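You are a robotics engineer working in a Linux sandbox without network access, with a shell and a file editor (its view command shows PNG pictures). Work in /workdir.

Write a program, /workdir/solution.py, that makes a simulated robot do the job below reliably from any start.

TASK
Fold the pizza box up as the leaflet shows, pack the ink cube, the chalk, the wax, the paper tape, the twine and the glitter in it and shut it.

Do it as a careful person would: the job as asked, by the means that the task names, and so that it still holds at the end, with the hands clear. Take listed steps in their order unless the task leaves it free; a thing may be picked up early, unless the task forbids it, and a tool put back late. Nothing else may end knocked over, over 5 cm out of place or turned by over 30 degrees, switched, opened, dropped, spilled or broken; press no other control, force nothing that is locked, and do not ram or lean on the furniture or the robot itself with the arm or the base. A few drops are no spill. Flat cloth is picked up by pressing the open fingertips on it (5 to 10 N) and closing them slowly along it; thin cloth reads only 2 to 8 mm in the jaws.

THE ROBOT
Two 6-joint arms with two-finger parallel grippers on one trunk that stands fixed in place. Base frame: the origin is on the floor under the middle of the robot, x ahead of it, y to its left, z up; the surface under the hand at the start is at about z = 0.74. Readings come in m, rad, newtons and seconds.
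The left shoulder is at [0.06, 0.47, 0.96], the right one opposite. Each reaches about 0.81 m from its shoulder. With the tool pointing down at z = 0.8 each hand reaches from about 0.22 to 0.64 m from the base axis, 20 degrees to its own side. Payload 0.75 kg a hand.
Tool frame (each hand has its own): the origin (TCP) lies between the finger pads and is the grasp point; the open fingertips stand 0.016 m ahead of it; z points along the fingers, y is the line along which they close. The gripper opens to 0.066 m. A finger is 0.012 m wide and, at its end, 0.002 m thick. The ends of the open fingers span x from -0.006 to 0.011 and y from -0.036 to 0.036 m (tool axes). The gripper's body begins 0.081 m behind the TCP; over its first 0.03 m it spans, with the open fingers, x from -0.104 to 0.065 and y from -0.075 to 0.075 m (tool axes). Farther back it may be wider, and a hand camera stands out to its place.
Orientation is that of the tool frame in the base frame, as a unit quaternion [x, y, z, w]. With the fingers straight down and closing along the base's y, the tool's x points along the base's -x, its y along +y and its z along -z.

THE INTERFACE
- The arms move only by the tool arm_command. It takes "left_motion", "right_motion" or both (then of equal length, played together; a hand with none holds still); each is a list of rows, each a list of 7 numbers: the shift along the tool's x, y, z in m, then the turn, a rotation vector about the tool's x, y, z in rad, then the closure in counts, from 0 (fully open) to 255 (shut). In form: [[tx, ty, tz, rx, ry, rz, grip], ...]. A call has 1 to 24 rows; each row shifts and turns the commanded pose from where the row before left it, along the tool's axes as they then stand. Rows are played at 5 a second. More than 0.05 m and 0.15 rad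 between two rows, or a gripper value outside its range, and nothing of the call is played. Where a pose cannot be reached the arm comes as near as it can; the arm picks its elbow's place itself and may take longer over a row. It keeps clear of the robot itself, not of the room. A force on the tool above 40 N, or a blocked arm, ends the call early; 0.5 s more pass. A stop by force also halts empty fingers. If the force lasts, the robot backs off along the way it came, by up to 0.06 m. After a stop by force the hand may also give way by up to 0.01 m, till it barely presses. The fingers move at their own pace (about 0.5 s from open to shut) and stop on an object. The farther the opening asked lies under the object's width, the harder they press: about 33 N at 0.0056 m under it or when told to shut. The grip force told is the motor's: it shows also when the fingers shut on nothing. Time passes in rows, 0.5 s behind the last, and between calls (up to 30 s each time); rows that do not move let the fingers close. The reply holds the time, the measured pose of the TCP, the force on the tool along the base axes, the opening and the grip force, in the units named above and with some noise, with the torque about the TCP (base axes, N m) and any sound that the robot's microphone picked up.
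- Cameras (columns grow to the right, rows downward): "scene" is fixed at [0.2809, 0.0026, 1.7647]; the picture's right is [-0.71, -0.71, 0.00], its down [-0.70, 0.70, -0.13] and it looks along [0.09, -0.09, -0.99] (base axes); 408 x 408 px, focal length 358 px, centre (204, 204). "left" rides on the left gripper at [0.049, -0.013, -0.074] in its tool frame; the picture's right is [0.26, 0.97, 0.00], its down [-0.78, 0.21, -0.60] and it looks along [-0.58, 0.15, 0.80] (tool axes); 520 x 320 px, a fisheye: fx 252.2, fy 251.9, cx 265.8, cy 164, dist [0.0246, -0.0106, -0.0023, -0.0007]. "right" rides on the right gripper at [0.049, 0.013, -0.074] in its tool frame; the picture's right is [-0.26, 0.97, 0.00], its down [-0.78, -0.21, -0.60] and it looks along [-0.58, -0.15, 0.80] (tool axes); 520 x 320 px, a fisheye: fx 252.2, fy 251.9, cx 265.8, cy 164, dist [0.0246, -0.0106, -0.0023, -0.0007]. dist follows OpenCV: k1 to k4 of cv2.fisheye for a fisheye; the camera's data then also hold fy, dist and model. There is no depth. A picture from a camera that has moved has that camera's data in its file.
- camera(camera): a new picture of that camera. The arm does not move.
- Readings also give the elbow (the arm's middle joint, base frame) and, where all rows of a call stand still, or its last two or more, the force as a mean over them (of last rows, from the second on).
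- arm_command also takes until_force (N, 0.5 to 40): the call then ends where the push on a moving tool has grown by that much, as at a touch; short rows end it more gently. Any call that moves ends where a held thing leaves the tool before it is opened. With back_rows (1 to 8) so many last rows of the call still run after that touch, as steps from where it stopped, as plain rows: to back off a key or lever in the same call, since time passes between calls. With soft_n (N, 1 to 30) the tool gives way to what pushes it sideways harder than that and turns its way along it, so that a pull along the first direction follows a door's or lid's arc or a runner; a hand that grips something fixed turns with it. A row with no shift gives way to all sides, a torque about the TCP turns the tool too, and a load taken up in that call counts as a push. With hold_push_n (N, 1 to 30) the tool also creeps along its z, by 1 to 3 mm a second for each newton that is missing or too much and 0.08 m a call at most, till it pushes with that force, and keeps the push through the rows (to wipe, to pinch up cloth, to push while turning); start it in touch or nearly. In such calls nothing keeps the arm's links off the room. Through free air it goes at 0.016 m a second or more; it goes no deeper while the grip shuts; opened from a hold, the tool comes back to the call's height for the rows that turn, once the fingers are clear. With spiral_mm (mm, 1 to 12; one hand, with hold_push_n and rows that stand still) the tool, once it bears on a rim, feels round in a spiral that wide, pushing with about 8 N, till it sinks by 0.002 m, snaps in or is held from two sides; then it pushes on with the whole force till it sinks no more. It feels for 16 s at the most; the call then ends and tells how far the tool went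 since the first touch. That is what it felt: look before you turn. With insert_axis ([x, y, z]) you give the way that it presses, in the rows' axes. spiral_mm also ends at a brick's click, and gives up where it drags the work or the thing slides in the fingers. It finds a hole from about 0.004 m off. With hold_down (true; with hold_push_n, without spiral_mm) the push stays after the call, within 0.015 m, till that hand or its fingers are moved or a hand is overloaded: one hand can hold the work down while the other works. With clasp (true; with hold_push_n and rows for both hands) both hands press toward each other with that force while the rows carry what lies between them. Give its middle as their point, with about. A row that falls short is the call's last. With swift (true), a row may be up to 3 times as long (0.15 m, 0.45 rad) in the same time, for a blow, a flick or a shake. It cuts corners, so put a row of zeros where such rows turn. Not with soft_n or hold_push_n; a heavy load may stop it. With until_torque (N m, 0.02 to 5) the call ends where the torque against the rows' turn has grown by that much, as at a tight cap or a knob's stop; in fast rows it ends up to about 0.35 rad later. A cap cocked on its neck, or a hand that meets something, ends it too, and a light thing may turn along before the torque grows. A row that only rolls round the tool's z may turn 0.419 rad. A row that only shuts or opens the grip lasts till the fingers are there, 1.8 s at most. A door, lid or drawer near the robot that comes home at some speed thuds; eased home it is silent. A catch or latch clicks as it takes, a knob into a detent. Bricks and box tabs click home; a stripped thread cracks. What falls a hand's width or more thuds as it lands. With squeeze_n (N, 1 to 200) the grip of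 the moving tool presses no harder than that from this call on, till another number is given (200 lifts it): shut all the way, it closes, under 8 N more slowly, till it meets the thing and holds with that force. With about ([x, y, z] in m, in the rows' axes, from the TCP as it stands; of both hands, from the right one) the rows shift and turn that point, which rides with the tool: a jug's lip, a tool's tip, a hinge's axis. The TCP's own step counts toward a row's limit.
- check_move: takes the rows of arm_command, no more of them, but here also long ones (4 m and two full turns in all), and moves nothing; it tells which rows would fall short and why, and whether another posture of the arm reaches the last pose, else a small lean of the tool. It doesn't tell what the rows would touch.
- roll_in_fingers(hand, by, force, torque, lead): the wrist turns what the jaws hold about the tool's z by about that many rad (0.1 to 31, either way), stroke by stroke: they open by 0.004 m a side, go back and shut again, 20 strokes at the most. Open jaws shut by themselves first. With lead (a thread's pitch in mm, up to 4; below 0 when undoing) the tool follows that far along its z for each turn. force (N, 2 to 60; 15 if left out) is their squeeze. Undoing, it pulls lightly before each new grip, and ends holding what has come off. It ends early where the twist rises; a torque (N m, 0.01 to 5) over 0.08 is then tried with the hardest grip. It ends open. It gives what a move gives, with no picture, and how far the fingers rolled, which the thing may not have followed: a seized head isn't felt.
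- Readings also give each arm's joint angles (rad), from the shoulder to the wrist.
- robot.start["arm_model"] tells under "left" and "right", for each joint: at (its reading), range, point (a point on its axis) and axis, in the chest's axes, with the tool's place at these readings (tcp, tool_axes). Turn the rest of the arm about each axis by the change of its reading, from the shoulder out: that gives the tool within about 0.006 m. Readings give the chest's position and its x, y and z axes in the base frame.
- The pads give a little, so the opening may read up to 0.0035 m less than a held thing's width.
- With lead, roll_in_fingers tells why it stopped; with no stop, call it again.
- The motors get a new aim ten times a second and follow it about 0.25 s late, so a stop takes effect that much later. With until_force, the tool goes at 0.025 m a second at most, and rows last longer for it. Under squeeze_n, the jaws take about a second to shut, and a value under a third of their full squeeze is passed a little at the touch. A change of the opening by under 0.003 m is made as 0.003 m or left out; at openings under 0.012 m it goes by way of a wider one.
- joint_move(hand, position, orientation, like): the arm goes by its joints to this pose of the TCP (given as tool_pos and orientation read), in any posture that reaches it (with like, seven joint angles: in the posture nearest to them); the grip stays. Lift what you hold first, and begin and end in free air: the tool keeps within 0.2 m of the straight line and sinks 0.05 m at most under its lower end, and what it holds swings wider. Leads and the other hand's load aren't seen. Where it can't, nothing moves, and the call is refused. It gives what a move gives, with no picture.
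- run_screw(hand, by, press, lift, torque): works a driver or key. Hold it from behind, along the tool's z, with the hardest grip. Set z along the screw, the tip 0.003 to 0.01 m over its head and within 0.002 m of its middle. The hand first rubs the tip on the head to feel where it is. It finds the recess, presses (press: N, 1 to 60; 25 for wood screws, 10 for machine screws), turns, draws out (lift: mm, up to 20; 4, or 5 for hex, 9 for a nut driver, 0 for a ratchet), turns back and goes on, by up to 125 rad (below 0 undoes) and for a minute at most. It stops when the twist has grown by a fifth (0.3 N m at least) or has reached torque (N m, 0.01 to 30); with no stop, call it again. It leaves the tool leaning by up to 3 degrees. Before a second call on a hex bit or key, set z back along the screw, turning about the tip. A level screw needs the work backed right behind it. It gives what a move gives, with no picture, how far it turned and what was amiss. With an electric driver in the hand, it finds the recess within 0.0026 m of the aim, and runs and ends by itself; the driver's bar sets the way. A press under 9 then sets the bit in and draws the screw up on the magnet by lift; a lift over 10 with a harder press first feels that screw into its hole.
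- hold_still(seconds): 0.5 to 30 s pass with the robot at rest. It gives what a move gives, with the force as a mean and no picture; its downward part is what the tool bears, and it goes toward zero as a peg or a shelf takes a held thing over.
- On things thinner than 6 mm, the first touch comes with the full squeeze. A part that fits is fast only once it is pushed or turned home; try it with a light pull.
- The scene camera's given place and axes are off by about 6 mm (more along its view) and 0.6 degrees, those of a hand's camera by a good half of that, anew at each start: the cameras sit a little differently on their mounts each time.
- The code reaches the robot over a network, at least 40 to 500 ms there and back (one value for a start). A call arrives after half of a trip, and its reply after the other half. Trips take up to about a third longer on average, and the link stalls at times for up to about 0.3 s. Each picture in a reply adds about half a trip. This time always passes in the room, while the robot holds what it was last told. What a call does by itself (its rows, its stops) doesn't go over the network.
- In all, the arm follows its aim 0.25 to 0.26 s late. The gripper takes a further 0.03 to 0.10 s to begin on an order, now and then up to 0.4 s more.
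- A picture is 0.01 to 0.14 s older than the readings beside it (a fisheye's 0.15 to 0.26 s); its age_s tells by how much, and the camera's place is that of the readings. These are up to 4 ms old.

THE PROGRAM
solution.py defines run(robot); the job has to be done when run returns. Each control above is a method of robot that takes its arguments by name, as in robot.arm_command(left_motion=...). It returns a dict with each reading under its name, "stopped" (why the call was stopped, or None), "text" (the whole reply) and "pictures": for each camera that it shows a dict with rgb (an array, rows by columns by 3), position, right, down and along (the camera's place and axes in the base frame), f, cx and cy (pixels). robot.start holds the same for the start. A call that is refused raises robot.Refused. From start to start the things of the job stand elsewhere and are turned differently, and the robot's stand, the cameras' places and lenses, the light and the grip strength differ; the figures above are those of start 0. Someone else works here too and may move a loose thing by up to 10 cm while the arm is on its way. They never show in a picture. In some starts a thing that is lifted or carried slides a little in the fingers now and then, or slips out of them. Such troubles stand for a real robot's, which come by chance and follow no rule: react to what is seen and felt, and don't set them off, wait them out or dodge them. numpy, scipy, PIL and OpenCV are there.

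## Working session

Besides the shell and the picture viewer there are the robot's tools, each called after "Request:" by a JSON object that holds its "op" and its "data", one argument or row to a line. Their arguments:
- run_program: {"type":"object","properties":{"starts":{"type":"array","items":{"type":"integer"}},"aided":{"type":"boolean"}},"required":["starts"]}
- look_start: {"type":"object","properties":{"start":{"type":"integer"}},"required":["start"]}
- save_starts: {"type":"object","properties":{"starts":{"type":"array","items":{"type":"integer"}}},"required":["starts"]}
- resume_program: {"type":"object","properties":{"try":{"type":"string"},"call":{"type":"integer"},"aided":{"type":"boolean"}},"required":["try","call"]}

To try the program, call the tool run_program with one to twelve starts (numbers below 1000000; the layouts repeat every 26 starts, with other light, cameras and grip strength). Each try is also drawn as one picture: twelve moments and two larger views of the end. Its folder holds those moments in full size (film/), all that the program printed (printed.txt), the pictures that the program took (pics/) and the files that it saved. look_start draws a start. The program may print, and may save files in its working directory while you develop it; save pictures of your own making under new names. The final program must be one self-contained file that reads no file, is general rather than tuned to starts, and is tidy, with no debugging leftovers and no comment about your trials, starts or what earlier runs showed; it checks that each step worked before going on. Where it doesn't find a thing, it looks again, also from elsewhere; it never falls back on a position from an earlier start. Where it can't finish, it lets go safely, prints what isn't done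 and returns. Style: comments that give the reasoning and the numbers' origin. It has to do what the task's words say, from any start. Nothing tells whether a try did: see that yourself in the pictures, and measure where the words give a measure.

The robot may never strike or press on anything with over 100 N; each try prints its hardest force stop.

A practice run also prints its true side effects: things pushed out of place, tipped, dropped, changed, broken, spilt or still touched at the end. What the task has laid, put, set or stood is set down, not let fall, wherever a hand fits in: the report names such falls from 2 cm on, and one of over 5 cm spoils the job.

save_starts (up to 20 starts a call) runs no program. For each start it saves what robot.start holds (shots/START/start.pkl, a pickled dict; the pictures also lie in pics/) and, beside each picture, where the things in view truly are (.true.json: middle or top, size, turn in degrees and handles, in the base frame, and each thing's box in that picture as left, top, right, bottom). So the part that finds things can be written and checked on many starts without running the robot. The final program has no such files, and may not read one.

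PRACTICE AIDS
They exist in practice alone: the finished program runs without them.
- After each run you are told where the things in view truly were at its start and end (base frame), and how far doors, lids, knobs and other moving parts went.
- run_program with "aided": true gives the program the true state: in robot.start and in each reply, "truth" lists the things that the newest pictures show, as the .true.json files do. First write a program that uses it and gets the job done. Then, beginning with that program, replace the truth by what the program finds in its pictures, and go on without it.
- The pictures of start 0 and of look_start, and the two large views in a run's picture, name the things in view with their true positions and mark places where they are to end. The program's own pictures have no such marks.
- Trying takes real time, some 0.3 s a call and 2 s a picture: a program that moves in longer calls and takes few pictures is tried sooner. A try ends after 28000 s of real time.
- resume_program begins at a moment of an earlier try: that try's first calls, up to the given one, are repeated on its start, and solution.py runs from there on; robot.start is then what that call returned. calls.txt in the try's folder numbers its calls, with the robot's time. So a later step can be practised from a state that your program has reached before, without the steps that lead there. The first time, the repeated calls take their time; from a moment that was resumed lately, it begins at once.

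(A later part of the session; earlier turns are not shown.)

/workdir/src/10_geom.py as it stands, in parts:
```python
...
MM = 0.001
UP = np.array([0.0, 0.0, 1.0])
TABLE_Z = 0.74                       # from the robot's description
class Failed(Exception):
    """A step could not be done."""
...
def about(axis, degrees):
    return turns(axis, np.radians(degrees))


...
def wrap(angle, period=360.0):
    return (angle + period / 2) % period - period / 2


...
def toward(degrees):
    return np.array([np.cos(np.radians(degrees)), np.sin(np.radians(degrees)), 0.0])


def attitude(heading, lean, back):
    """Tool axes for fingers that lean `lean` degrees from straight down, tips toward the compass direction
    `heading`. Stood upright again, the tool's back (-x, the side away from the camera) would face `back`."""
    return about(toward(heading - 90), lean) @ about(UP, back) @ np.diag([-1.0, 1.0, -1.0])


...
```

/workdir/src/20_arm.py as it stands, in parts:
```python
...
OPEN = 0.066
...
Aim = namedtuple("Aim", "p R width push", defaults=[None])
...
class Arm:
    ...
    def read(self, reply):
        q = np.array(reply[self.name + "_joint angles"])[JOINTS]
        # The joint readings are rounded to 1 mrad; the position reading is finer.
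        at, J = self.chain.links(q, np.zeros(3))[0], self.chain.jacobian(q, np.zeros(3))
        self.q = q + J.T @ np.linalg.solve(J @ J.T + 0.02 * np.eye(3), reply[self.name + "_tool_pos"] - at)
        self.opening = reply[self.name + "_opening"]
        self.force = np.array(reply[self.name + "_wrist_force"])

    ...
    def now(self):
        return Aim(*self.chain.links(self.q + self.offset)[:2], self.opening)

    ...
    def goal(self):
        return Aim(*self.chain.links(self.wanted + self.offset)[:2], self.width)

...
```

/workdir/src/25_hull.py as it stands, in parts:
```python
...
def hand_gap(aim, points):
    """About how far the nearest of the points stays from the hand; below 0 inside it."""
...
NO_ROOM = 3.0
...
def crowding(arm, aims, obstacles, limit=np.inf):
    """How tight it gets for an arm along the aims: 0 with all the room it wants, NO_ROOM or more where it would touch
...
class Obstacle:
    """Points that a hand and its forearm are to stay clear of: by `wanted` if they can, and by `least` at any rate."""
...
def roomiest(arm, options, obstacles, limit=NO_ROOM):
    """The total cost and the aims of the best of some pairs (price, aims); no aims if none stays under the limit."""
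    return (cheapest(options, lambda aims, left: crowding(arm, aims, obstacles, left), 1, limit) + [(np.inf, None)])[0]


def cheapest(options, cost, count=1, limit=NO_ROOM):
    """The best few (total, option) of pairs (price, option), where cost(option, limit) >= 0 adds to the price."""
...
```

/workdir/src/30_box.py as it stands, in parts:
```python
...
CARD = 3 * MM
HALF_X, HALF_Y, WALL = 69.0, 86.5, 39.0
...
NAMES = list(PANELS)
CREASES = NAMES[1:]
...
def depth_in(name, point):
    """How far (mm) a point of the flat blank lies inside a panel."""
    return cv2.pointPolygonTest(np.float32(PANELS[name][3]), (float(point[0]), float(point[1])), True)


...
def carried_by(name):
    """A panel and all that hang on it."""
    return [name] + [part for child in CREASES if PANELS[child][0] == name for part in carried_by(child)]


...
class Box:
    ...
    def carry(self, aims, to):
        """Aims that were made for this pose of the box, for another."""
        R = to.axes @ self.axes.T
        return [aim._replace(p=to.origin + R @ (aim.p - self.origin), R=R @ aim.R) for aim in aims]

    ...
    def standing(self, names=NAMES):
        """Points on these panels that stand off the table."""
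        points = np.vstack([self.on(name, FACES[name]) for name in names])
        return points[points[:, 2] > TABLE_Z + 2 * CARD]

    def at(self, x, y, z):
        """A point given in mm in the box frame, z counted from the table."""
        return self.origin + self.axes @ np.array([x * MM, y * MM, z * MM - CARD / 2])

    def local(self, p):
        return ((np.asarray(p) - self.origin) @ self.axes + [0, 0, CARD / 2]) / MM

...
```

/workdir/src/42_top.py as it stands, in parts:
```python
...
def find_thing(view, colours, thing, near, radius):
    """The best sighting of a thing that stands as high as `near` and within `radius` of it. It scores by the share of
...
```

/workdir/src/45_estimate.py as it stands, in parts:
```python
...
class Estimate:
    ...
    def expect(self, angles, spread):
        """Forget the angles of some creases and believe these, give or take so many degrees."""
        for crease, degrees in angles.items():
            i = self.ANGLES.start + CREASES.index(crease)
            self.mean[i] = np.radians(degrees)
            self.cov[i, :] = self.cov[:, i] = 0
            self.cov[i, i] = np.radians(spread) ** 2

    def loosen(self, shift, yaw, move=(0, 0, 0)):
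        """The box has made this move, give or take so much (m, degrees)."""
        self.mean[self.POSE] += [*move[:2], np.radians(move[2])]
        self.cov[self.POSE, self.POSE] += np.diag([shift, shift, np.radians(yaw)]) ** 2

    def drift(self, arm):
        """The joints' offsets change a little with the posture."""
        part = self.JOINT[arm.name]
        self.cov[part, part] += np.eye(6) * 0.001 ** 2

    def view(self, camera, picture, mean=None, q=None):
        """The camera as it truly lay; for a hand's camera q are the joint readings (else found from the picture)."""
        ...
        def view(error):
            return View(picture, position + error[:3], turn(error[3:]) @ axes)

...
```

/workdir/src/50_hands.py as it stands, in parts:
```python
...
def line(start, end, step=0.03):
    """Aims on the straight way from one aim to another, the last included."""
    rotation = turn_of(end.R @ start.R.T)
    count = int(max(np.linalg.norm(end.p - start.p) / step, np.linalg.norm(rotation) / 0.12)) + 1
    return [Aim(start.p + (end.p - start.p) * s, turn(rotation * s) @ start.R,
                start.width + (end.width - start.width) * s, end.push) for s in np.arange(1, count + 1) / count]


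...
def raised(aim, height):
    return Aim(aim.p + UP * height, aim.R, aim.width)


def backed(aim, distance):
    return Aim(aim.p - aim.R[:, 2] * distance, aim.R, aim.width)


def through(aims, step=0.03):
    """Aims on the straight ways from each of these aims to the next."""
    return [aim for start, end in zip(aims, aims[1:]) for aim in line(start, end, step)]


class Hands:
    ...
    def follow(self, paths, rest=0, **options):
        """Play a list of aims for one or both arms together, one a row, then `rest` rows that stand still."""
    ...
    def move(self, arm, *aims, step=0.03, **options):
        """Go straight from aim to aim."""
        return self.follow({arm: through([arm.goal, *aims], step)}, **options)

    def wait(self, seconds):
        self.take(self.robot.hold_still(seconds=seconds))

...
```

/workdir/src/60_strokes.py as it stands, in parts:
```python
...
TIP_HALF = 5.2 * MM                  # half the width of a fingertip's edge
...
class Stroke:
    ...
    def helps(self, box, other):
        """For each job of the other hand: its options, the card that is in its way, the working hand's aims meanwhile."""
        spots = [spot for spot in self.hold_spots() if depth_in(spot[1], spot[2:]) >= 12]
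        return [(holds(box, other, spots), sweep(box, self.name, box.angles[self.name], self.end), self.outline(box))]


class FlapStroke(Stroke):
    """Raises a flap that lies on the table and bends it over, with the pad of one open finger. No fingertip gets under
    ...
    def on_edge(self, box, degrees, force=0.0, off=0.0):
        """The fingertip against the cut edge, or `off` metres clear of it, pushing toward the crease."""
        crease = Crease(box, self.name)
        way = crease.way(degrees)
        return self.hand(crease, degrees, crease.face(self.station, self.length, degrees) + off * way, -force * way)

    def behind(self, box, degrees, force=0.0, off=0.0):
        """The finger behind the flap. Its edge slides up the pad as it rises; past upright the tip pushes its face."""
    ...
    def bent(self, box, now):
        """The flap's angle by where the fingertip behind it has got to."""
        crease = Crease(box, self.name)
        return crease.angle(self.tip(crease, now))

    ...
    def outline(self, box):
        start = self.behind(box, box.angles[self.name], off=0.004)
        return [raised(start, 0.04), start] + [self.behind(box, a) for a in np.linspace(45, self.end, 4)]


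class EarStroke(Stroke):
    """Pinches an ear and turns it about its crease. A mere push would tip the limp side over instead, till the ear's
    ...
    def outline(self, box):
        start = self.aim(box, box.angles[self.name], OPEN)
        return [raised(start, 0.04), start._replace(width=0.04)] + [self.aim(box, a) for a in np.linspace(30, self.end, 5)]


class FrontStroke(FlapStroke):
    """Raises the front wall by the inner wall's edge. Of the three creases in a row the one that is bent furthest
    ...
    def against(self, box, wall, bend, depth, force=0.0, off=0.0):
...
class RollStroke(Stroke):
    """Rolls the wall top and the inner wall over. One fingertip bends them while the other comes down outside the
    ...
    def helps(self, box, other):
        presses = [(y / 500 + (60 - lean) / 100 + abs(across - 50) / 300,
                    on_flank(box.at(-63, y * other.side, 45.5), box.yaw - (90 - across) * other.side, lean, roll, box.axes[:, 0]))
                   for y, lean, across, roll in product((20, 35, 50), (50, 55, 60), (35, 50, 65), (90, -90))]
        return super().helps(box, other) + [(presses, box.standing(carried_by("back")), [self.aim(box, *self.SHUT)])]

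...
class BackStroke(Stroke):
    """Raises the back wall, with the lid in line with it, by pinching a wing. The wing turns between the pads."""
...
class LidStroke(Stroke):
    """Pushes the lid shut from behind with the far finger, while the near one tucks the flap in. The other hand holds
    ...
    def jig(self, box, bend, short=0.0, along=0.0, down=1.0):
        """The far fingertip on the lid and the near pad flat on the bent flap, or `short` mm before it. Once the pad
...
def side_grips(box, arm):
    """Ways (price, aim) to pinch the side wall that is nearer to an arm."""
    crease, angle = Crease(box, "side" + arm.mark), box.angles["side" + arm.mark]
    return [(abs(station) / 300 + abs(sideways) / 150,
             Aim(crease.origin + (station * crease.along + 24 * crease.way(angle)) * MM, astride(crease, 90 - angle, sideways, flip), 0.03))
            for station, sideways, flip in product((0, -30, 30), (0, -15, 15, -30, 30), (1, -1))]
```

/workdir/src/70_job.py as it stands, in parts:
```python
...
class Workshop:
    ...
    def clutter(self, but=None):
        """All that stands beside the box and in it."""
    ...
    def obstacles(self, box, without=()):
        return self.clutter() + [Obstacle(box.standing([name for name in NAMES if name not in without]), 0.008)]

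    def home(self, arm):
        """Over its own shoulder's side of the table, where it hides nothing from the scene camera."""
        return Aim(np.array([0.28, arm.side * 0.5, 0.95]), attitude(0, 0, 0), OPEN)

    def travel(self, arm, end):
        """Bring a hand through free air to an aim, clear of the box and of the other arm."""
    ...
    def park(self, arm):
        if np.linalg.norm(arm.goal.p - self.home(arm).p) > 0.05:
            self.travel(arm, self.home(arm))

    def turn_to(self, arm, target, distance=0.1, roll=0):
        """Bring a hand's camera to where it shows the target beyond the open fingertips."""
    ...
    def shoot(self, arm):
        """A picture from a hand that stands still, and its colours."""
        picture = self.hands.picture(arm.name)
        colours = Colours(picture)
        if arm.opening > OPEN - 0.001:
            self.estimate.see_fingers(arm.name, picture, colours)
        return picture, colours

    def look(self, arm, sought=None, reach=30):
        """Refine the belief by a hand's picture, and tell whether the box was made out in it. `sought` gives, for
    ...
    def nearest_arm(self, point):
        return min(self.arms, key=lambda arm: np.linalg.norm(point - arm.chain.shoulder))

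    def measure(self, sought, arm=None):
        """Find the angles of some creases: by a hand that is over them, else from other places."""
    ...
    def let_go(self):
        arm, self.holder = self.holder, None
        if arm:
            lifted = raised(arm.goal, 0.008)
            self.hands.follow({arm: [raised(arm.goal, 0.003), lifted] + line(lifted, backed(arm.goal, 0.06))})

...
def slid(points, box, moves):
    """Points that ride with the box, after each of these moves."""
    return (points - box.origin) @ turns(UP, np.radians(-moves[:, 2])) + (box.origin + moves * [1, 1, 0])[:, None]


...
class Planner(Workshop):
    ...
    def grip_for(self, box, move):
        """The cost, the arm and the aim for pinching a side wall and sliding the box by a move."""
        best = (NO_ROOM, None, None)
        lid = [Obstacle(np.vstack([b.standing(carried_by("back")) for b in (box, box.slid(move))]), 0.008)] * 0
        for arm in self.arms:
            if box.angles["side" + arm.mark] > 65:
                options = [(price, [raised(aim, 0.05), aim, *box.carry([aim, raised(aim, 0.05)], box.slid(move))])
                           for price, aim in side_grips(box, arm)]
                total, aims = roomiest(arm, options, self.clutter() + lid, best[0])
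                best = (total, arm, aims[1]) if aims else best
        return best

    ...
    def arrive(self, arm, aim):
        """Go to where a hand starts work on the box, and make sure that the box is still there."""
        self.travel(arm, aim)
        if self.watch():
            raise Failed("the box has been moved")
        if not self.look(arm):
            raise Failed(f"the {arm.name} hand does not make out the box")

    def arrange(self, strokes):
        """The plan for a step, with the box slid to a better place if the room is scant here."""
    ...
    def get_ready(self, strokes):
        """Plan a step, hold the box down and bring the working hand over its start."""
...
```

```bash
cd /workdir; python3 - <<'EOF'
p='src/70_job.py'; s=open(p).read()
s=s.replace('''        best = (NO_ROOM, None, None)
        lid = [Obstacle(np.vstack([b.standing(carried_by("back")) for b in (box, box.slid(move))]), 0.008)] * 0
''','''        best, lid = (NO_ROOM, None, None), Obstacle(box.standing(carried_by("back")), 0.008)
''')
s=s.replace('''                options = [(price, [raised(aim, 0.05), aim, *box.carry([aim, raised(aim, 0.05)], box.slid(move))])
                           for price, aim in side_grips(box, arm)]
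                total, aims = roomiest(arm, options, self.clutter() + lid, best[0])''','''                options = [(price + lid.price(hand_gap(aim, lid.points)),
                            [raised(aim, 0.05), aim, *box.carry([aim, raised(aim, 0.05)], box.slid(move))])
                           for price, aim in side_grips(box, arm)]
                total, aims = roomiest(arm, options, self.clutter(), best[0])''')
open(p,'w').write(s)
EOF
cat > src/80_fold.py <<'EOF'


# ---------------------------------------------------------------- folding

KEPT = 0.57                              # the share of its greatest bend that a crease keeps, as measured
FRONT = carried_by("front")


class Folder(Planner):
    """The steps of the leaflet. Each crease is bent well past its place, kept there for two seconds and eased back."""

    def __init__(self, robot):
        super().__init__(robot)
        self.more = dict.fromkeys(CREASES, 0.0)          # degrees to bend further where a crease has kept too little

    def catch_edge(self, stroke, grip):
        """Press a fingertip against the cut edge of a flap that lies flat."""
        box = self.box
        beside = stroke.on_edge(box, 0, off=0.004)
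        down = line(stroke.arm.goal, raised(beside, 0.008), 0.02) + line(raised(beside, 0.008), beside, 0.003)
        across = [beside] * 2 + [stroke.on_edge(box, 0, off=0.002)] + [stroke.on_edge(box, 0, f) for f in (0, 2, 4, 6)]
        across += [stroke.on_edge(box, 2, f) for f in np.linspace(8, grip, 3)]
        # The fingertip bears on the table with 3 N till it has the edge, so that it cannot ride over the card.
        self.push(stroke.arm, down + [aim._replace(push=aim.push - 3 * UP) for aim in across])

    def lift_edge(self, stroke):
        """Lift a flat flap by its cut edge and lay it down again. Tells how far it got."""
        arm, box, angle, asked = stroke.arm, self.box, 0.0, 2.0
        grip = 14 * (WALL / stroke.length) ** 0.5            # N; a shorter flap is the stiffer lever
        self.catch_edge(stroke, grip)
        while asked < angle + 35 and angle < stroke.LIFT:
            # The push follows the flap's true angle, which lags behind the one asked for.
            push = stroke.on_edge(box, angle, grip).push
            self.push(arm, [stroke.on_edge(box, asked + more)._replace(push=push) for more in (2, 4)])
            asked += 4
            rise, run_on = stroke.lifted(box, arm.now)
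            if run_on > 0.016:                               # the edge has slipped off the pad
                self.push(arm, [Aim(arm.now.p + UP * 0.005, arm.goal.R, OPEN)])
                break
            angle = rise
        else:
            back = zip(np.linspace(angle, 10, 4), np.linspace(grip, 0.3 * grip, 4))
            self.push(arm, [stroke.on_edge(box, a, f) for a, f in back] + [stroke.on_edge(box, 10, off=0.004)])
        self.hands.move(arm, raised(stroke.on_edge(box, 0, off=0.004), 0.04), rest=1)
        self.estimate.loosen(0.006, 4)
        return angle

    def bend_flap(self, stroke):
        """Push a flap that stands off the table over, and ease it back."""
        arm, box, end = stroke.arm, self.box, stroke.end
        start = box.angles[stroke.name]
        angles = np.r_[np.arange(start, 45, 3), np.arange(max(45, start), end - 15, 5)]
        forces = np.interp(angles, [20, 60, 90], [10, 7, 5]) * (WALL / stroke.length) ** 0.5
        ramp = [stroke.behind(box, start, f) for f in np.linspace(0, forces[0], 4)[:-1]]
        self.push(arm, line(arm.goal, stroke.behind(box, start, off=0.005), 0.006) + ramp
                  + [stroke.behind(box, a, f) for a, f in zip(angles, forces)])
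        asked, got = angles[-1], stroke.bent(box, arm.now)
        for _ in range(4):
            if got < end - 3:
                more = np.linspace(asked, asked + min(20, end - got), 4)[1:]
                self.push(arm, [stroke.behind(box, a, 5) for a in more])
                asked, got = more[-1], stroke.bent(box, arm.now)
        self.hands.wait(2)
        rest = KEPT * got - 8
        back = [stroke.behind(box, a, f) for a, f in zip(np.linspace(got, rest, 8), np.linspace(3, 0, 8))]
        clear = stroke.behind(box, rest, off=0.004)
        self.push(arm, back + [clear] + line(clear, raised(clear, 0.038)))
        self.hands.move(arm, arm.goal._replace(width=OPEN), rest=2)
        self.estimate.loosen(0.006, 3)

    def fold_flap(self, name, arms, stations, wanted):
        """Bend a side, a wing or the lid's flap so that it comes to rest at about the wanted angle."""
        stroke = self.get_ready(FlapStroke.options(arms, name, wanted / KEPT + self.more[name], stations)).stroke
        if self.box.angles[name] < 6:
            lifted = self.lift_edge(stroke)
            self.estimate.expect({name: 0.6 * max(0, lifted - 11)}, 2)     # the first 11 degrees are elastic
            if lifted < 17 or not self.look(stroke.arm):
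                raise Failed("its edge slipped off the finger")
        self.bend_flap(stroke)
        self.measure({name: range(0, 130, 4)}, stroke.arm)
        self.more[name] += np.clip(wanted - self.box.angles[name], 0, 6) / KEPT

    def fold_ear(self, name, arm):
        hands = self.hands
        stroke = self.get_ready(EarStroke.options([arm], name, 86 / KEPT + self.more[name])).stroke
        box = self.box
        start = box.angles[name]
        hands.follow({arm: line(arm.goal, stroke.aim(box, start, 0.04), 0.015) + [stroke.aim(box, start)]}, rest=4, squeeze_n=10)
        if arm.opening < 0.0005:
            raise Failed("the fingers missed it")
        hands.follow({arm: [stroke.aim(box, a) for a in np.linspace(start, stroke.end, 24)]})
        hands.wait(2)
        back, last = [stroke.aim(box, a) for a in np.linspace(stroke.end, 95, 9)], stroke.aim(box, 90, upright=88)
        hands.follow({arm: back + line(back[-1], last, 0.003) + [last, last._replace(width=0.03)]}, rest=2)
        hands.move(arm, raised(arm.goal, 0.04), raised(arm.goal._replace(width=OPEN), 0.05), rest=2, squeeze_n=200)
        self.estimate.expect({stroke.side: 82}, 4)
        self.estimate.loosen(0.003, 2)
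        self.measure({name: range(0, 130, 5)}, arm)
        self.more[name] = 8

    def raise_front(self):
        stroke = self.get_ready(FrontStroke.options(self.arms, "front", 88, (0, -15, 15))).stroke
        arm, paths = stroke.arm, [(stroke.RAISE, (42, 32, 20))]
        if self.box.angles["top"] < 15:
            paths.insert(0, (stroke.BREAK, (2, 28, 7)))
            if self.lift_edge(stroke) < 17 or not self.look(arm, {"front": (0, 3, 6), "top": range(0, 20, 3)}):
                raise Failed("its edge slipped off the finger")
        box = self.box
        for path, rest in paths:
            ramp = [stroke.against(box, *path[0, :3], path[0, 3] * share) for share in (0, 0.3, 0.6)]
            over = [stroke.against(box, *node) for a, b in zip(path, path[1:]) for node in np.linspace(a, b, 8)[1:]]
            self.push(arm, line(arm.goal, stroke.against(box, *path[0, :3], off=0.006), 0.006) + ramp + over)
            self.hands.wait(2)
            back = [stroke.against(box, *node) for node in np.linspace(path[-1], (*rest, 0), 10)]
            self.push(arm, back + [stroke.against(box, *rest, off=0.006)])
        self.hands.move(arm, raised(arm.goal._replace(width=OPEN), 0.05), rest=2)
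        self.estimate.loosen(0.006, 3)
        self.measure({"front": range(0, 70, 6), "top": range(0, 70, 8)}, arm)

    def roll_front(self):
        """Roll the wall's top and the inner wall over, and press the tabs home."""
        hands, plan = self.hands, self.get_ready(RollStroke.options(self.arms))
        stroke, arm, box = plan.stroke, plan.stroke.arm, self.box
        path = np.vstack([stroke.start(box), stroke.PATH])
        hands.move(arm, stroke.aim(box, *path[0], off=0.016), step=0.015)
        for a, b in zip(path, path[1:]):
            self.push(arm, [stroke.aim(box, *node) for node in np.linspace(a, b, 9)[1:]], loose=True)
        shut = stroke.aim(box, *stroke.SHUT)._replace(width=0.0)
        self.push(arm, [aim._replace(width=0.0) for aim in line(arm.goal, shut, 0.002)], rest=4, squeeze_n=9, loose=True)
        self.estimate.expect(dict(zip(FRONT, stroke.SHUT)), 1)
        self.let_go()
        self.latch(hands.other(arm), plan.box.carry(plan.helps[1], box))
        hands.move(arm, raised(arm.goal, 0.04), raised(arm.goal._replace(width=OPEN), 0.06), rest=2)
        # The doubled wall has trapped the front ears, and they hold the sides upright.
        self.estimate.expect(dict.fromkeys(["side+", "side-", "front ear+", "front ear-"], 90), 2)
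        self.estimate.loosen(0.005, 3)
        self.measure(UNROLLED, arm)

    def latch(self, arm, aims):
        """Press the ridge of the wall that the other hand pinches, which drives the tabs into their slots."""
        hands, pincher, way = self.hands, self.hands.other(arm), 0.2 * self.box.axes[:, 0] - UP
        self.travel(arm, aims[0])
        hands.move(arm, aims[1], step=0.004)
        hands.heard = ""
        for force in (5, 10, 14, 16, 18, 20, 22, 24):        # N; they click at about 20
            hands.follow({arm: [aims[1]._replace(push=force * way)] * 2}, rest=1, loose=True)
            if hands.heard.count("click") >= 2:
                break
        # Without the friction of the pinch the same push seats the tabs fully.
        hands.follow({pincher: [pincher.goal, pincher.goal._replace(width=0.02)]}, rest=2, squeeze_n=200, loose=True)
        hands.follow({arm: [aims[1]._replace(push=force * way)] * 2}, rest=4)
        hands.follow({arm: [aims[1]] + line(aims[1], raised(aims[1], 0.03), 0.01)})

    def raise_back(self):
        hands, stroke = self.hands, self.get_ready(BackStroke.options(self.arms, 95)).stroke
        arm, box = stroke.arm, self.box
        start = box.angles["back"]
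        hands.follow({arm: line(arm.goal, stroke.aim(box, start, 0.03), 0.015) + [stroke.aim(box, start)]}, rest=4, squeeze_n=10)
        if arm.opening < 0.0005:
            raise Failed("the fingers missed the wing")
        hands.follow({arm: [stroke.aim(box, a) for a in np.linspace(start, stroke.end, 32)]})
        hands.wait(2)
        hands.follow({arm: [stroke.aim(box, a) for a in np.linspace(stroke.end, 50, 12)] + [stroke.aim(box, 50, 0.03)]}, rest=2)
        hands.move(arm, backed(arm.goal, 0.04), backed(arm.goal._replace(width=OPEN), 0.06), rest=2, squeeze_n=200)
        self.estimate.expect({"lid": 0}, 3)
        self.estimate.loosen(0.005, 3)
        self.measure({"back": range(0, 70, 2)}, arm)

    def lid_strokes(self):
        return LidStroke.options(self.arms, "back", 90, (0, -20, 20))

    def lower_lid(self, stroke, hold):
        """Stand the back wall up and bend the lid down till its flap is about to pass over the front wall."""
        hands, arm, other, box = self.hands, stroke.arm, self.hands.other(stroke.arm), self.box
        self.park(arm)
        self.travel(other, hold[0])
        self.look(other)
        hold, way = box.carry(hold, self.box)[1], -0.2 * other.side * box.axes[:, 1] - UP
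        hands.follow({other: line(other.goal, hold, 0.004) + [hold._replace(push=f * way) for f in (3, 6, 9)]})
        self.arrive(arm, stroke.outline(self.box)[0])
        box = self.box
        start = box.angles["back"], box.angles["lid"]
        hands.move(arm, stroke.aim(box, *start, off=0.015), step=0.015)
        hands.move(arm, stroke.aim(box, *start), step=0.005)
        nodes = np.r_[np.linspace(start, (90, start[1]), 9)[1:], np.linspace((90, start[1]), (90, 45), 17)[1:]]
        hands.follow({arm: [stroke.aim(box, *node, 1.5) for node in nodes]})
        hands.follow({other: [hold, raised(hold, 0.004)] + line(raised(hold, 0.004), backed(hold, 0.08))})
        hands.follow({arm: [stroke.aim(box, 90, a, 1.5) for a in np.linspace(45, stroke.LOWERED, 9)[1:]]}, rest=1)
        self.estimate.expect({"back": 89, "lid": stroke.LOWERED}, 3)
        self.estimate.loosen(0.006, 2)
        self.look(arm)

    def shut_lid(self):
        self.let_go()
        hands, plan = self.hands, self.arrange(self.lid_strokes())
        stroke, arm, other = plan.stroke, plan.stroke.arm, hands.other(plan.stroke.arm)
        self.lower_lid(stroke, plan.box.carry(plan.helps[0], self.box))
        box, ahead = self.box, self.box.axes[:, 0]
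        hands.move(arm, stroke.jig(box, *stroke.TUCK[0]), step=0.004)
        above, clear, stop = plan.box.carry(plan.helps[1], box)
        self.travel(other, above)
        hands.follow({other: line(above, clear, 0.015) + line(clear, stop, 0.003)})
        for a, b in zip(stroke.TUCK, stroke.TUCK[1:]):
            aims = [stroke.jig(box, *node) for node in np.linspace(a, b, 6)[1:]]
            hands.follow({arm: aims, other: [stop._replace(push=-max(0, aim.push @ ahead) * ahead) for aim in aims]}, loose=True)
        # A flap that has missed the way in stands on the front wall and keeps the lid from following.
        entered = arm.now.p[2] - arm.goal.p[2] < 0.005
        if entered:
            hands.move(arm, stroke.aim(box, 90, stroke.TUCKED, 2), step=0.004, loose=True)
            hands.follow({arm: [stroke.aim(box, 90, bend, f) for bend, f in ((85, 3), (90, 4), (90, 7)) for _ in range(3)]})
        hands.move(other, clear, raised(clear, 0.08))
        hands.follow({arm: line(arm.goal, raised(arm.goal, 0.02), 0.004) + line(raised(arm.goal, 0.02), raised(arm.goal, 0.08))})
        if not entered:
            raise Failed("the flap did not go in")
        self.estimate.expect({"flap": 88}, 5)
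        self.estimate.loosen(0.005, 3)
        self.measure(UNSHUT)


# The angles among which the front wall's and the lid's creases are sought.
UNROLLED = {"front": range(40, 91, 5), "top": range(20, 91, 10), "inner": range(0, 91, 10)}
UNSHUT = {"back": range(35, 96, 5), "lid": range(0, 96, 5)}
EOF
cat > src/85_pack.py <<'EOF'


# ---------------------------------------------------------------- packing

# Six places on the floor (mm) that leave a finger's room between the things and to the walls.
SLOTS = list(product((-22, 34), (-50, 0, 50)))
Errand = namedtuple("Errand", "arm grasp via place slot")


def grasps(thing, seen):
    """Ways (price, aim) to take a thing by its sides. The tool leans only about the line of the jaws, so that the pads
    lie flat on it. The tips stay 3 mm over what it stands on, and the jaws leave it 4 mm a side."""
    if thing.width:
        jaws = [(seen.yaw + a, thing.width if a % 180 else thing.length) for a in range(0, 360, 90)]
    else:
        jaws = [(a, thing.length) for a in range(0, 360, 30)]
    options = []
    for (yaw, size), lean in product(jaws, (0, -15, 15, -30, 30)):
        R = about(toward(yaw), lean) @ attitude(0, 0, yaw - 90)
        depth = (thing.height / 2 - 3) * MM - TIP_HALF * abs(R[2, 0])
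        tip = seen.foot + UP * thing.height / 2 * MM - R[:, 2] * depth / R[2, 2]
        options.append((abs(lean) / 150 + (size - (thing.width or size)) / 40, Aim(tip, R, (size + 8) * MM)))
    return options


class Packer(Folder):

    SURE = 0.66                          # in a hand's picture true sightings score over 0.75, false ones under 0.62
    CARRY = 0.048                        # a thing's underside over the table: 7 mm over the side walls, and no more

    def on_ground(self, point):
        """The point on the table, a board or the box's floor that lies under this one."""
        on_board = any(cv2.pointPolygonTest(np.float32(corners[:, :2]), tuple(point[:2]), False) > 0 for corners in self.boards)
        in_box = depth_in("floor", self.box.local(point)) > 0
        return np.array([*point[:2], TABLE_Z + (CARD if in_box else BOARD[2] if on_board else 0)])

    def sight(self, view, colours, thing, near, radius):
        """Look for a thing around a point in a hand's picture, and tell whether it is there."""
        seen = find_thing(view, colours, thing, self.on_ground(near), radius)
        if self.on_ground(seen.foot)[2] != seen.foot[2]:
            seen = find_thing(view, colours, thing, self.on_ground(seen.foot), 0.03)
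        if seen.score > self.SURE:
            self.things[thing] = seen
        return seen.score > self.SURE

    def glance(self, arm):
        picture, colours = self.shoot(arm)
        return self.estimate.view(arm.name, picture), colours

    def seek(self, thing):
        """Find a thing from near by: where it was, in the box, on the boards, and all over the table."""
        table = [np.array([x, y, TABLE_Z]) for x in (0.28, 0.48) for y in (0.2, -0.2, 0.38, -0.38)]
        for place in [self.things[thing].foot, self.box.origin] + [corners.mean(0) for corners in self.boards] + table:
            arm = self.nearest_arm(place)
            with suppress(Failed):
                self.turn_to(arm, self.on_ground(place), 0.12)
                if self.sight(*self.glance(arm), thing, place, 0.16):
                    return
        raise Failed("it is not to be found")

    def free_slots(self, thing):
        taken = [self.box.local(seen.foot)[:2] for other, seen in self.things.items() if other is not thing]
        return [slot for slot in SLOTS if all(np.linalg.norm(place - slot) > 40 for place in taken)]

    def carried(self, grasp, via, place, foot):
        """The corners of the way on which a thing, taken where its underside is at `foot`, gets over its place."""
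        start = raised(grasp, TABLE_Z + self.CARRY - foot[2])
        end = raised(place, self.CARRY - CARD)
        return [start] + [Aim(np.r_[point[:2], end.p[2]], end.R, end.width) for point in via] + [end]

    def errands(self, thing, arm, grasp):
        """Ways (price, errand) to bring a thing from this grasp to a free place. Each arm fills its own side first."""
        box, seen = self.box, self.things[thing]
        beside = box.at(-10, np.copysign(135, box.local(seen.foot)[1]), 0)
        turns_tried = wrap(box.yaw - seen.yaw, 90) + np.arange(-135, 136, 15)
        for slot, degrees, via in product(self.free_slots(thing), turns_tried, ([], [beside])):
            R = about(UP, degrees)
            place = Aim(box.at(*slot, 3) + R @ (grasp.p - seen.foot), R @ grasp.R, grasp.width)
            askew = abs(wrap(seen.yaw + degrees - box.yaw, 90)) if thing.width else 0
            yield ((50 - slot[1] * arm.side) / 100 + abs(degrees) / 600 + askew / 100 + 0.1 * len(via),
                   Errand(arm, grasp, via, place, slot))

    def plan_errand(self, thing, arms):
        """The roomiest way to bring a thing into the box."""
        foot, best = self.things[thing].foot, (2 * NO_ROOM, None)
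        walls = [name for name in NAMES if name not in carried_by("back")]
        around = self.clutter(thing) + [Obstacle(self.box.standing(walls), 0.006, -0.001),
                                        Obstacle(self.box.standing(carried_by("back")), 0.025, 0.004)]

        def cost(errand, limit):
            way = through(self.carried(errand.grasp, errand.via, errand.place, foot), 0.04)
            return crowding(errand.arm, [errand.grasp] + way + [errand.place], around, limit)

        for arm in arms:
            for price, grasp in cheapest(grasps(thing, self.things[thing]),
                                         lambda aim, limit: crowding(arm, [raised(aim, 0.06), aim], around, limit), 10):
                for more, errand in cheapest(self.errands(thing, arm, grasp), cost, 1, min(NO_ROOM, best[0] - price)):
                    best = (price + more, errand)
        if best[1] is None:
            raise Failed("no hand can bring it into the box")
        return best[1]

    def hover(self, thing):
        """Bring a hand over a thing, till a last look finds it where the grasp was planned. Gives the errand."""
        for _ in range(5):
            planned, errand = self.things[thing], self.plan_errand(thing, self.arms)
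            self.park(self.hands.other(errand.arm))
            self.travel(errand.arm, backed(errand.grasp, 0.06)._replace(width=OPEN))
            if not self.sight(*self.glance(errand.arm), thing, planned.foot, 0.12):
                self.seek(thing)
                continue
            seen = self.things[thing]
            turned = wrap(seen.yaw - planned.yaw, 90 if thing.width == thing.length else 180)
            if np.linalg.norm(seen.foot - planned.foot) < 0.012 and abs(turned) < 12:
                R = about(UP, turned)
                return errand._replace(grasp=errand.grasp._replace(p=seen.foot + R @ (errand.grasp.p - planned.foot), R=R @ errand.grasp.R))
        raise Failed("it is never where it was just seen")

    def pick(self, thing, errand):
        hands, arm, grasp = self.hands, errand.arm, errand.grasp
        others = self.obstacles(self.box, but=thing)
        _, (wide,) = roomiest(arm, [(-more * 10, [grasp._replace(width=grasp.width + more)]) for more in (0.02, 0.01, 0)], others, np.inf)
        hands.follow({arm: through([arm.goal, backed(wide, 0.025)], 0.012) + line(backed(wide, 0.025), wide, 0.005)}, rest=1)
        if arm.now.p[2] - wide.p[2] > 0.008:
            raise Failed("a finger has landed on it")
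        hands.follow({arm: [grasp._replace(width=0.0)]}, rest=5, squeeze_n=12)       # N; the things weigh a few grams
        if abs(arm.opening + 0.009 - grasp.width) > 0.007:
            raise Failed("the fingers did not get it")

    def set_down(self, arm, place):
        """Lower what the hand holds till it stands, whether or not it has slid in the fingers, and let go."""
        touch = raised(place._replace(width=0.0), -0.002)
        self.hands.follow({arm: line(arm.goal, raised(touch, 0.012), 0.012) + line(raised(touch, 0.012), touch, 0.003)}, rest=1)
        self.hands.follow({arm: [touch._replace(width=arm.opening + 0.008)]}, rest=2)
        self.hands.move(arm, backed(arm.goal, 0.02), raised(backed(arm.goal, 0.02), 0.03), step=0.008, squeeze_n=200)
        self.hands.move(arm, raised(arm.goal._replace(width=OPEN), 0.01), rest=2)

    def pack(self, thing):
        self.let_go()
        hands, errand = self.hands, self.hover(thing)
        arm, box, seen = errand.arm, self.box, self.things[thing]
        self.pick(thing, errand)
        way = [aim._replace(width=0.0) for aim in self.carried(errand.grasp, errand.via, errand.place, seen.foot)]
        held = errand.grasp.p - seen.foot
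        try:
            hands.follow({arm: line(arm.goal, way[0], 0.01) + through(way, 0.02)}, rest=1)
            self.estimate.drift(arm)
            self.estimate.loosen(0.002, 1)
            if not self.look(arm):
                raise Failed("the box is not to be made out")
            self.set_down(arm, box.carry([errand.place], self.box)[0])
        except (Failed, hands.robot.Refused):
            if arm.opening > 0.01:
                self.set_down(arm, arm.now._replace(p=self.on_ground(arm.now.p) + UP * held[2]))
            raise
        finally:
            self.things[thing] = seen._replace(foot=self.on_ground(arm.now.p + arm.now.R[:, 2] * 0.03), score=0)
        self.estimate.loosen(0.002, 1)
        self.look(arm)
        if not self.sight(*self.glance(arm), thing, self.box.at(*errand.slot, 3), 0.05):
            self.seek(thing)
EOF
```

```text
(no output)
```

```bash
cd /workdir; grep -h "stopped" runs/0[5-7]*/printed.txt | cut -c1-220 | sort | uniq -c | sort -rn | head -20; grep -h -i "left the tool" -r runs/0[4-7]*/calls.txt | head -3 | cut -c1-400; ls runs/071_start0 | head -30; head -c 1500 runs/071_start0/calls.txt
```

```text
      4     raise (Slipped if "left the tool" in why else Failed)(f"the move was stopped: {why}")
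      1 devsol.Slipped: the move was stopped: stopped in row 1 (left hand): the held thing left the tool; the commanded pose is now the measured one
      1 devsol.Failed: the move was stopped: stopped in row 4 (left hand): the held thing left the tool; the commanded pose is now the measured one
      1 devsol.Failed: the move was stopped: stopped in row 3 (left hand): the force on the tool passed its limit at 42 N (the readings are from after the stop); the commanded pose is now the measured one
      1 devsol.Failed: the move was stopped: stopped in row 2 (right hand): the force on the tool passed its limit at 47 N (the readings are from after the stop) (hand on the other arm); the commanded pose is now the measured on
      1 devsol.Failed: the move was stopped: stopped in row 11 (left hand): the force on the tool passed its limit at 42 N (the readings are from after the stop); the commanded pose is now the measured one
      1    !! call 314 arm_command stopped: stopped in row 11 (left hand): the force on the tool passed its limit at 42 N (the readings are from after the stop); the commanded pose is now the measured one
      1    !! call 202 arm_command stopped: stopped in row 2 (right hand): the force on the tool passed its limit at 47 N (the readings are from after the stop) (hand on the other arm); the commanded pose is now the measured one
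      1    !! call 198 arm_command stopped: stopped in row 3 (left hand): the held thing left the tool; the commanded pose is now the measured one
      1    !! call 197 arm_command stopped: stopped in row 3 (left hand): the force on the tool passed its limit at 42 N (the readings are from after the stop); the commanded pose is now the measured one
      1    !! call 195 arm_command stopped: stopped in row 1 (left hand): the held thing left the tool; the commanded pose is now the measured one
      1    !! call 194 arm_command stopped: stopped in row 5 (left hand): the held thing left the tool; the commanded pose is now the measured one
      1    !! call 194 arm_command stopped: stopped in row 4 (left hand): the held thing left the tool; the commanded pose is now the measured one
      1    !! call 193 arm_command stopped: stopped in row 3 (left hand): the held thing left the tool; the commanded pose is now the measured one
      1    !! call 192 arm_command stopped: stopped in row 4 (left hand): the held thing left the tool; the commanded pose is now the measured one
      1    !! call 191 arm_command stopped: stopped in row 4 (left hand): the held thing left the tool; the commanded pose is now the measured one
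      1     raise Failed(f"the move was stopped: {reply['stopped'] or 'out of reach'}")
back.pkl
back.png
calls.txt
cam0268.pkl
cam0269.pkl
cam0276.pkl
cam0279.pkl
cam0297.pkl
cam0304.pkl
cam0305.pkl
cam0310.pkl
cam0316.pkl
cam0319.pkl
cam0322.pkl
cam0331.pkl
cam0339.pkl
cam0347.pkl
cam0353.pkl
cam0373.pkl
cam0375.pkl
film
film.png
flap.png
lowered.pkl
lowered.png
pics
printed.txt
shut.png
shut2.png
solution.py
1 1.8 s joint_move
2 3.7 s joint_move
3 8.2 s arm_command
4 8.4 s camera
5 12.7 s arm_command
6 12.9 s camera
7 18.6 s arm_command
8 21.9 s arm_command
9 22.1 s camera
10 27.9 s arm_command
11 29.1 s arm_command
12 29.3 s camera
13 34.5 s arm_command
14 39.0 s arm_command
15 39.2 s camera
16 43.9 s arm_command
17 44.1 s camera
18 49.8 s arm_command
19 53.1 s arm_command
20 53.3 s camera
21 59.1 s arm_command
22 60.4 s arm_command
23 60.6 s camera
24 65.5 s arm_command
25 65.7 s camera
26 75.0 s arm_command
27 80.5 s arm_command
28 83.6 s arm_command
29 83.8 s camera
30 86.4 s arm_command
31 91.3 s arm_command
32 91.5 s camera
33 95.4 s arm_command
34 96.5 s arm_command
35 97.6 s arm_command
36 98.7 s arm_command
37 99.8 s arm_command
38 101.0 s arm_command
39 102.3 s arm_command
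40 103.4 s arm_command
41 104.5 s arm_command
42 106.2 s arm_command
43 107.5 s arm_command
44 107.6 s camera
45 113.4 s arm_command
46 117.2 s arm_command
47 118.5 s arm_command
48 119.9 s arm_command
49 122.6 s hold_still
50 125.5 s arm_command
51 125.7 s camera
52 136.9 s arm_command
53 142.4 s arm_command
54 145.3 s arm_command
55 148.6 s arm_command
56 148.8 s camera
57 151.2 s arm_command
58 156.7 s arm_command
59 161.6 s arm_command
60 161.8 s camera
61 165.7 s arm_command
62 166.8 s arm_command
63 167.9 s arm_command
64 169.1 s arm_command
65 170.2 s arm_command
66 171.3 s arm_command
67 172.4 s arm_command
68 173.6 s arm_command
69 175.2 s arm_command
70 176.5 s arm_command
71 176.7 s camera
```

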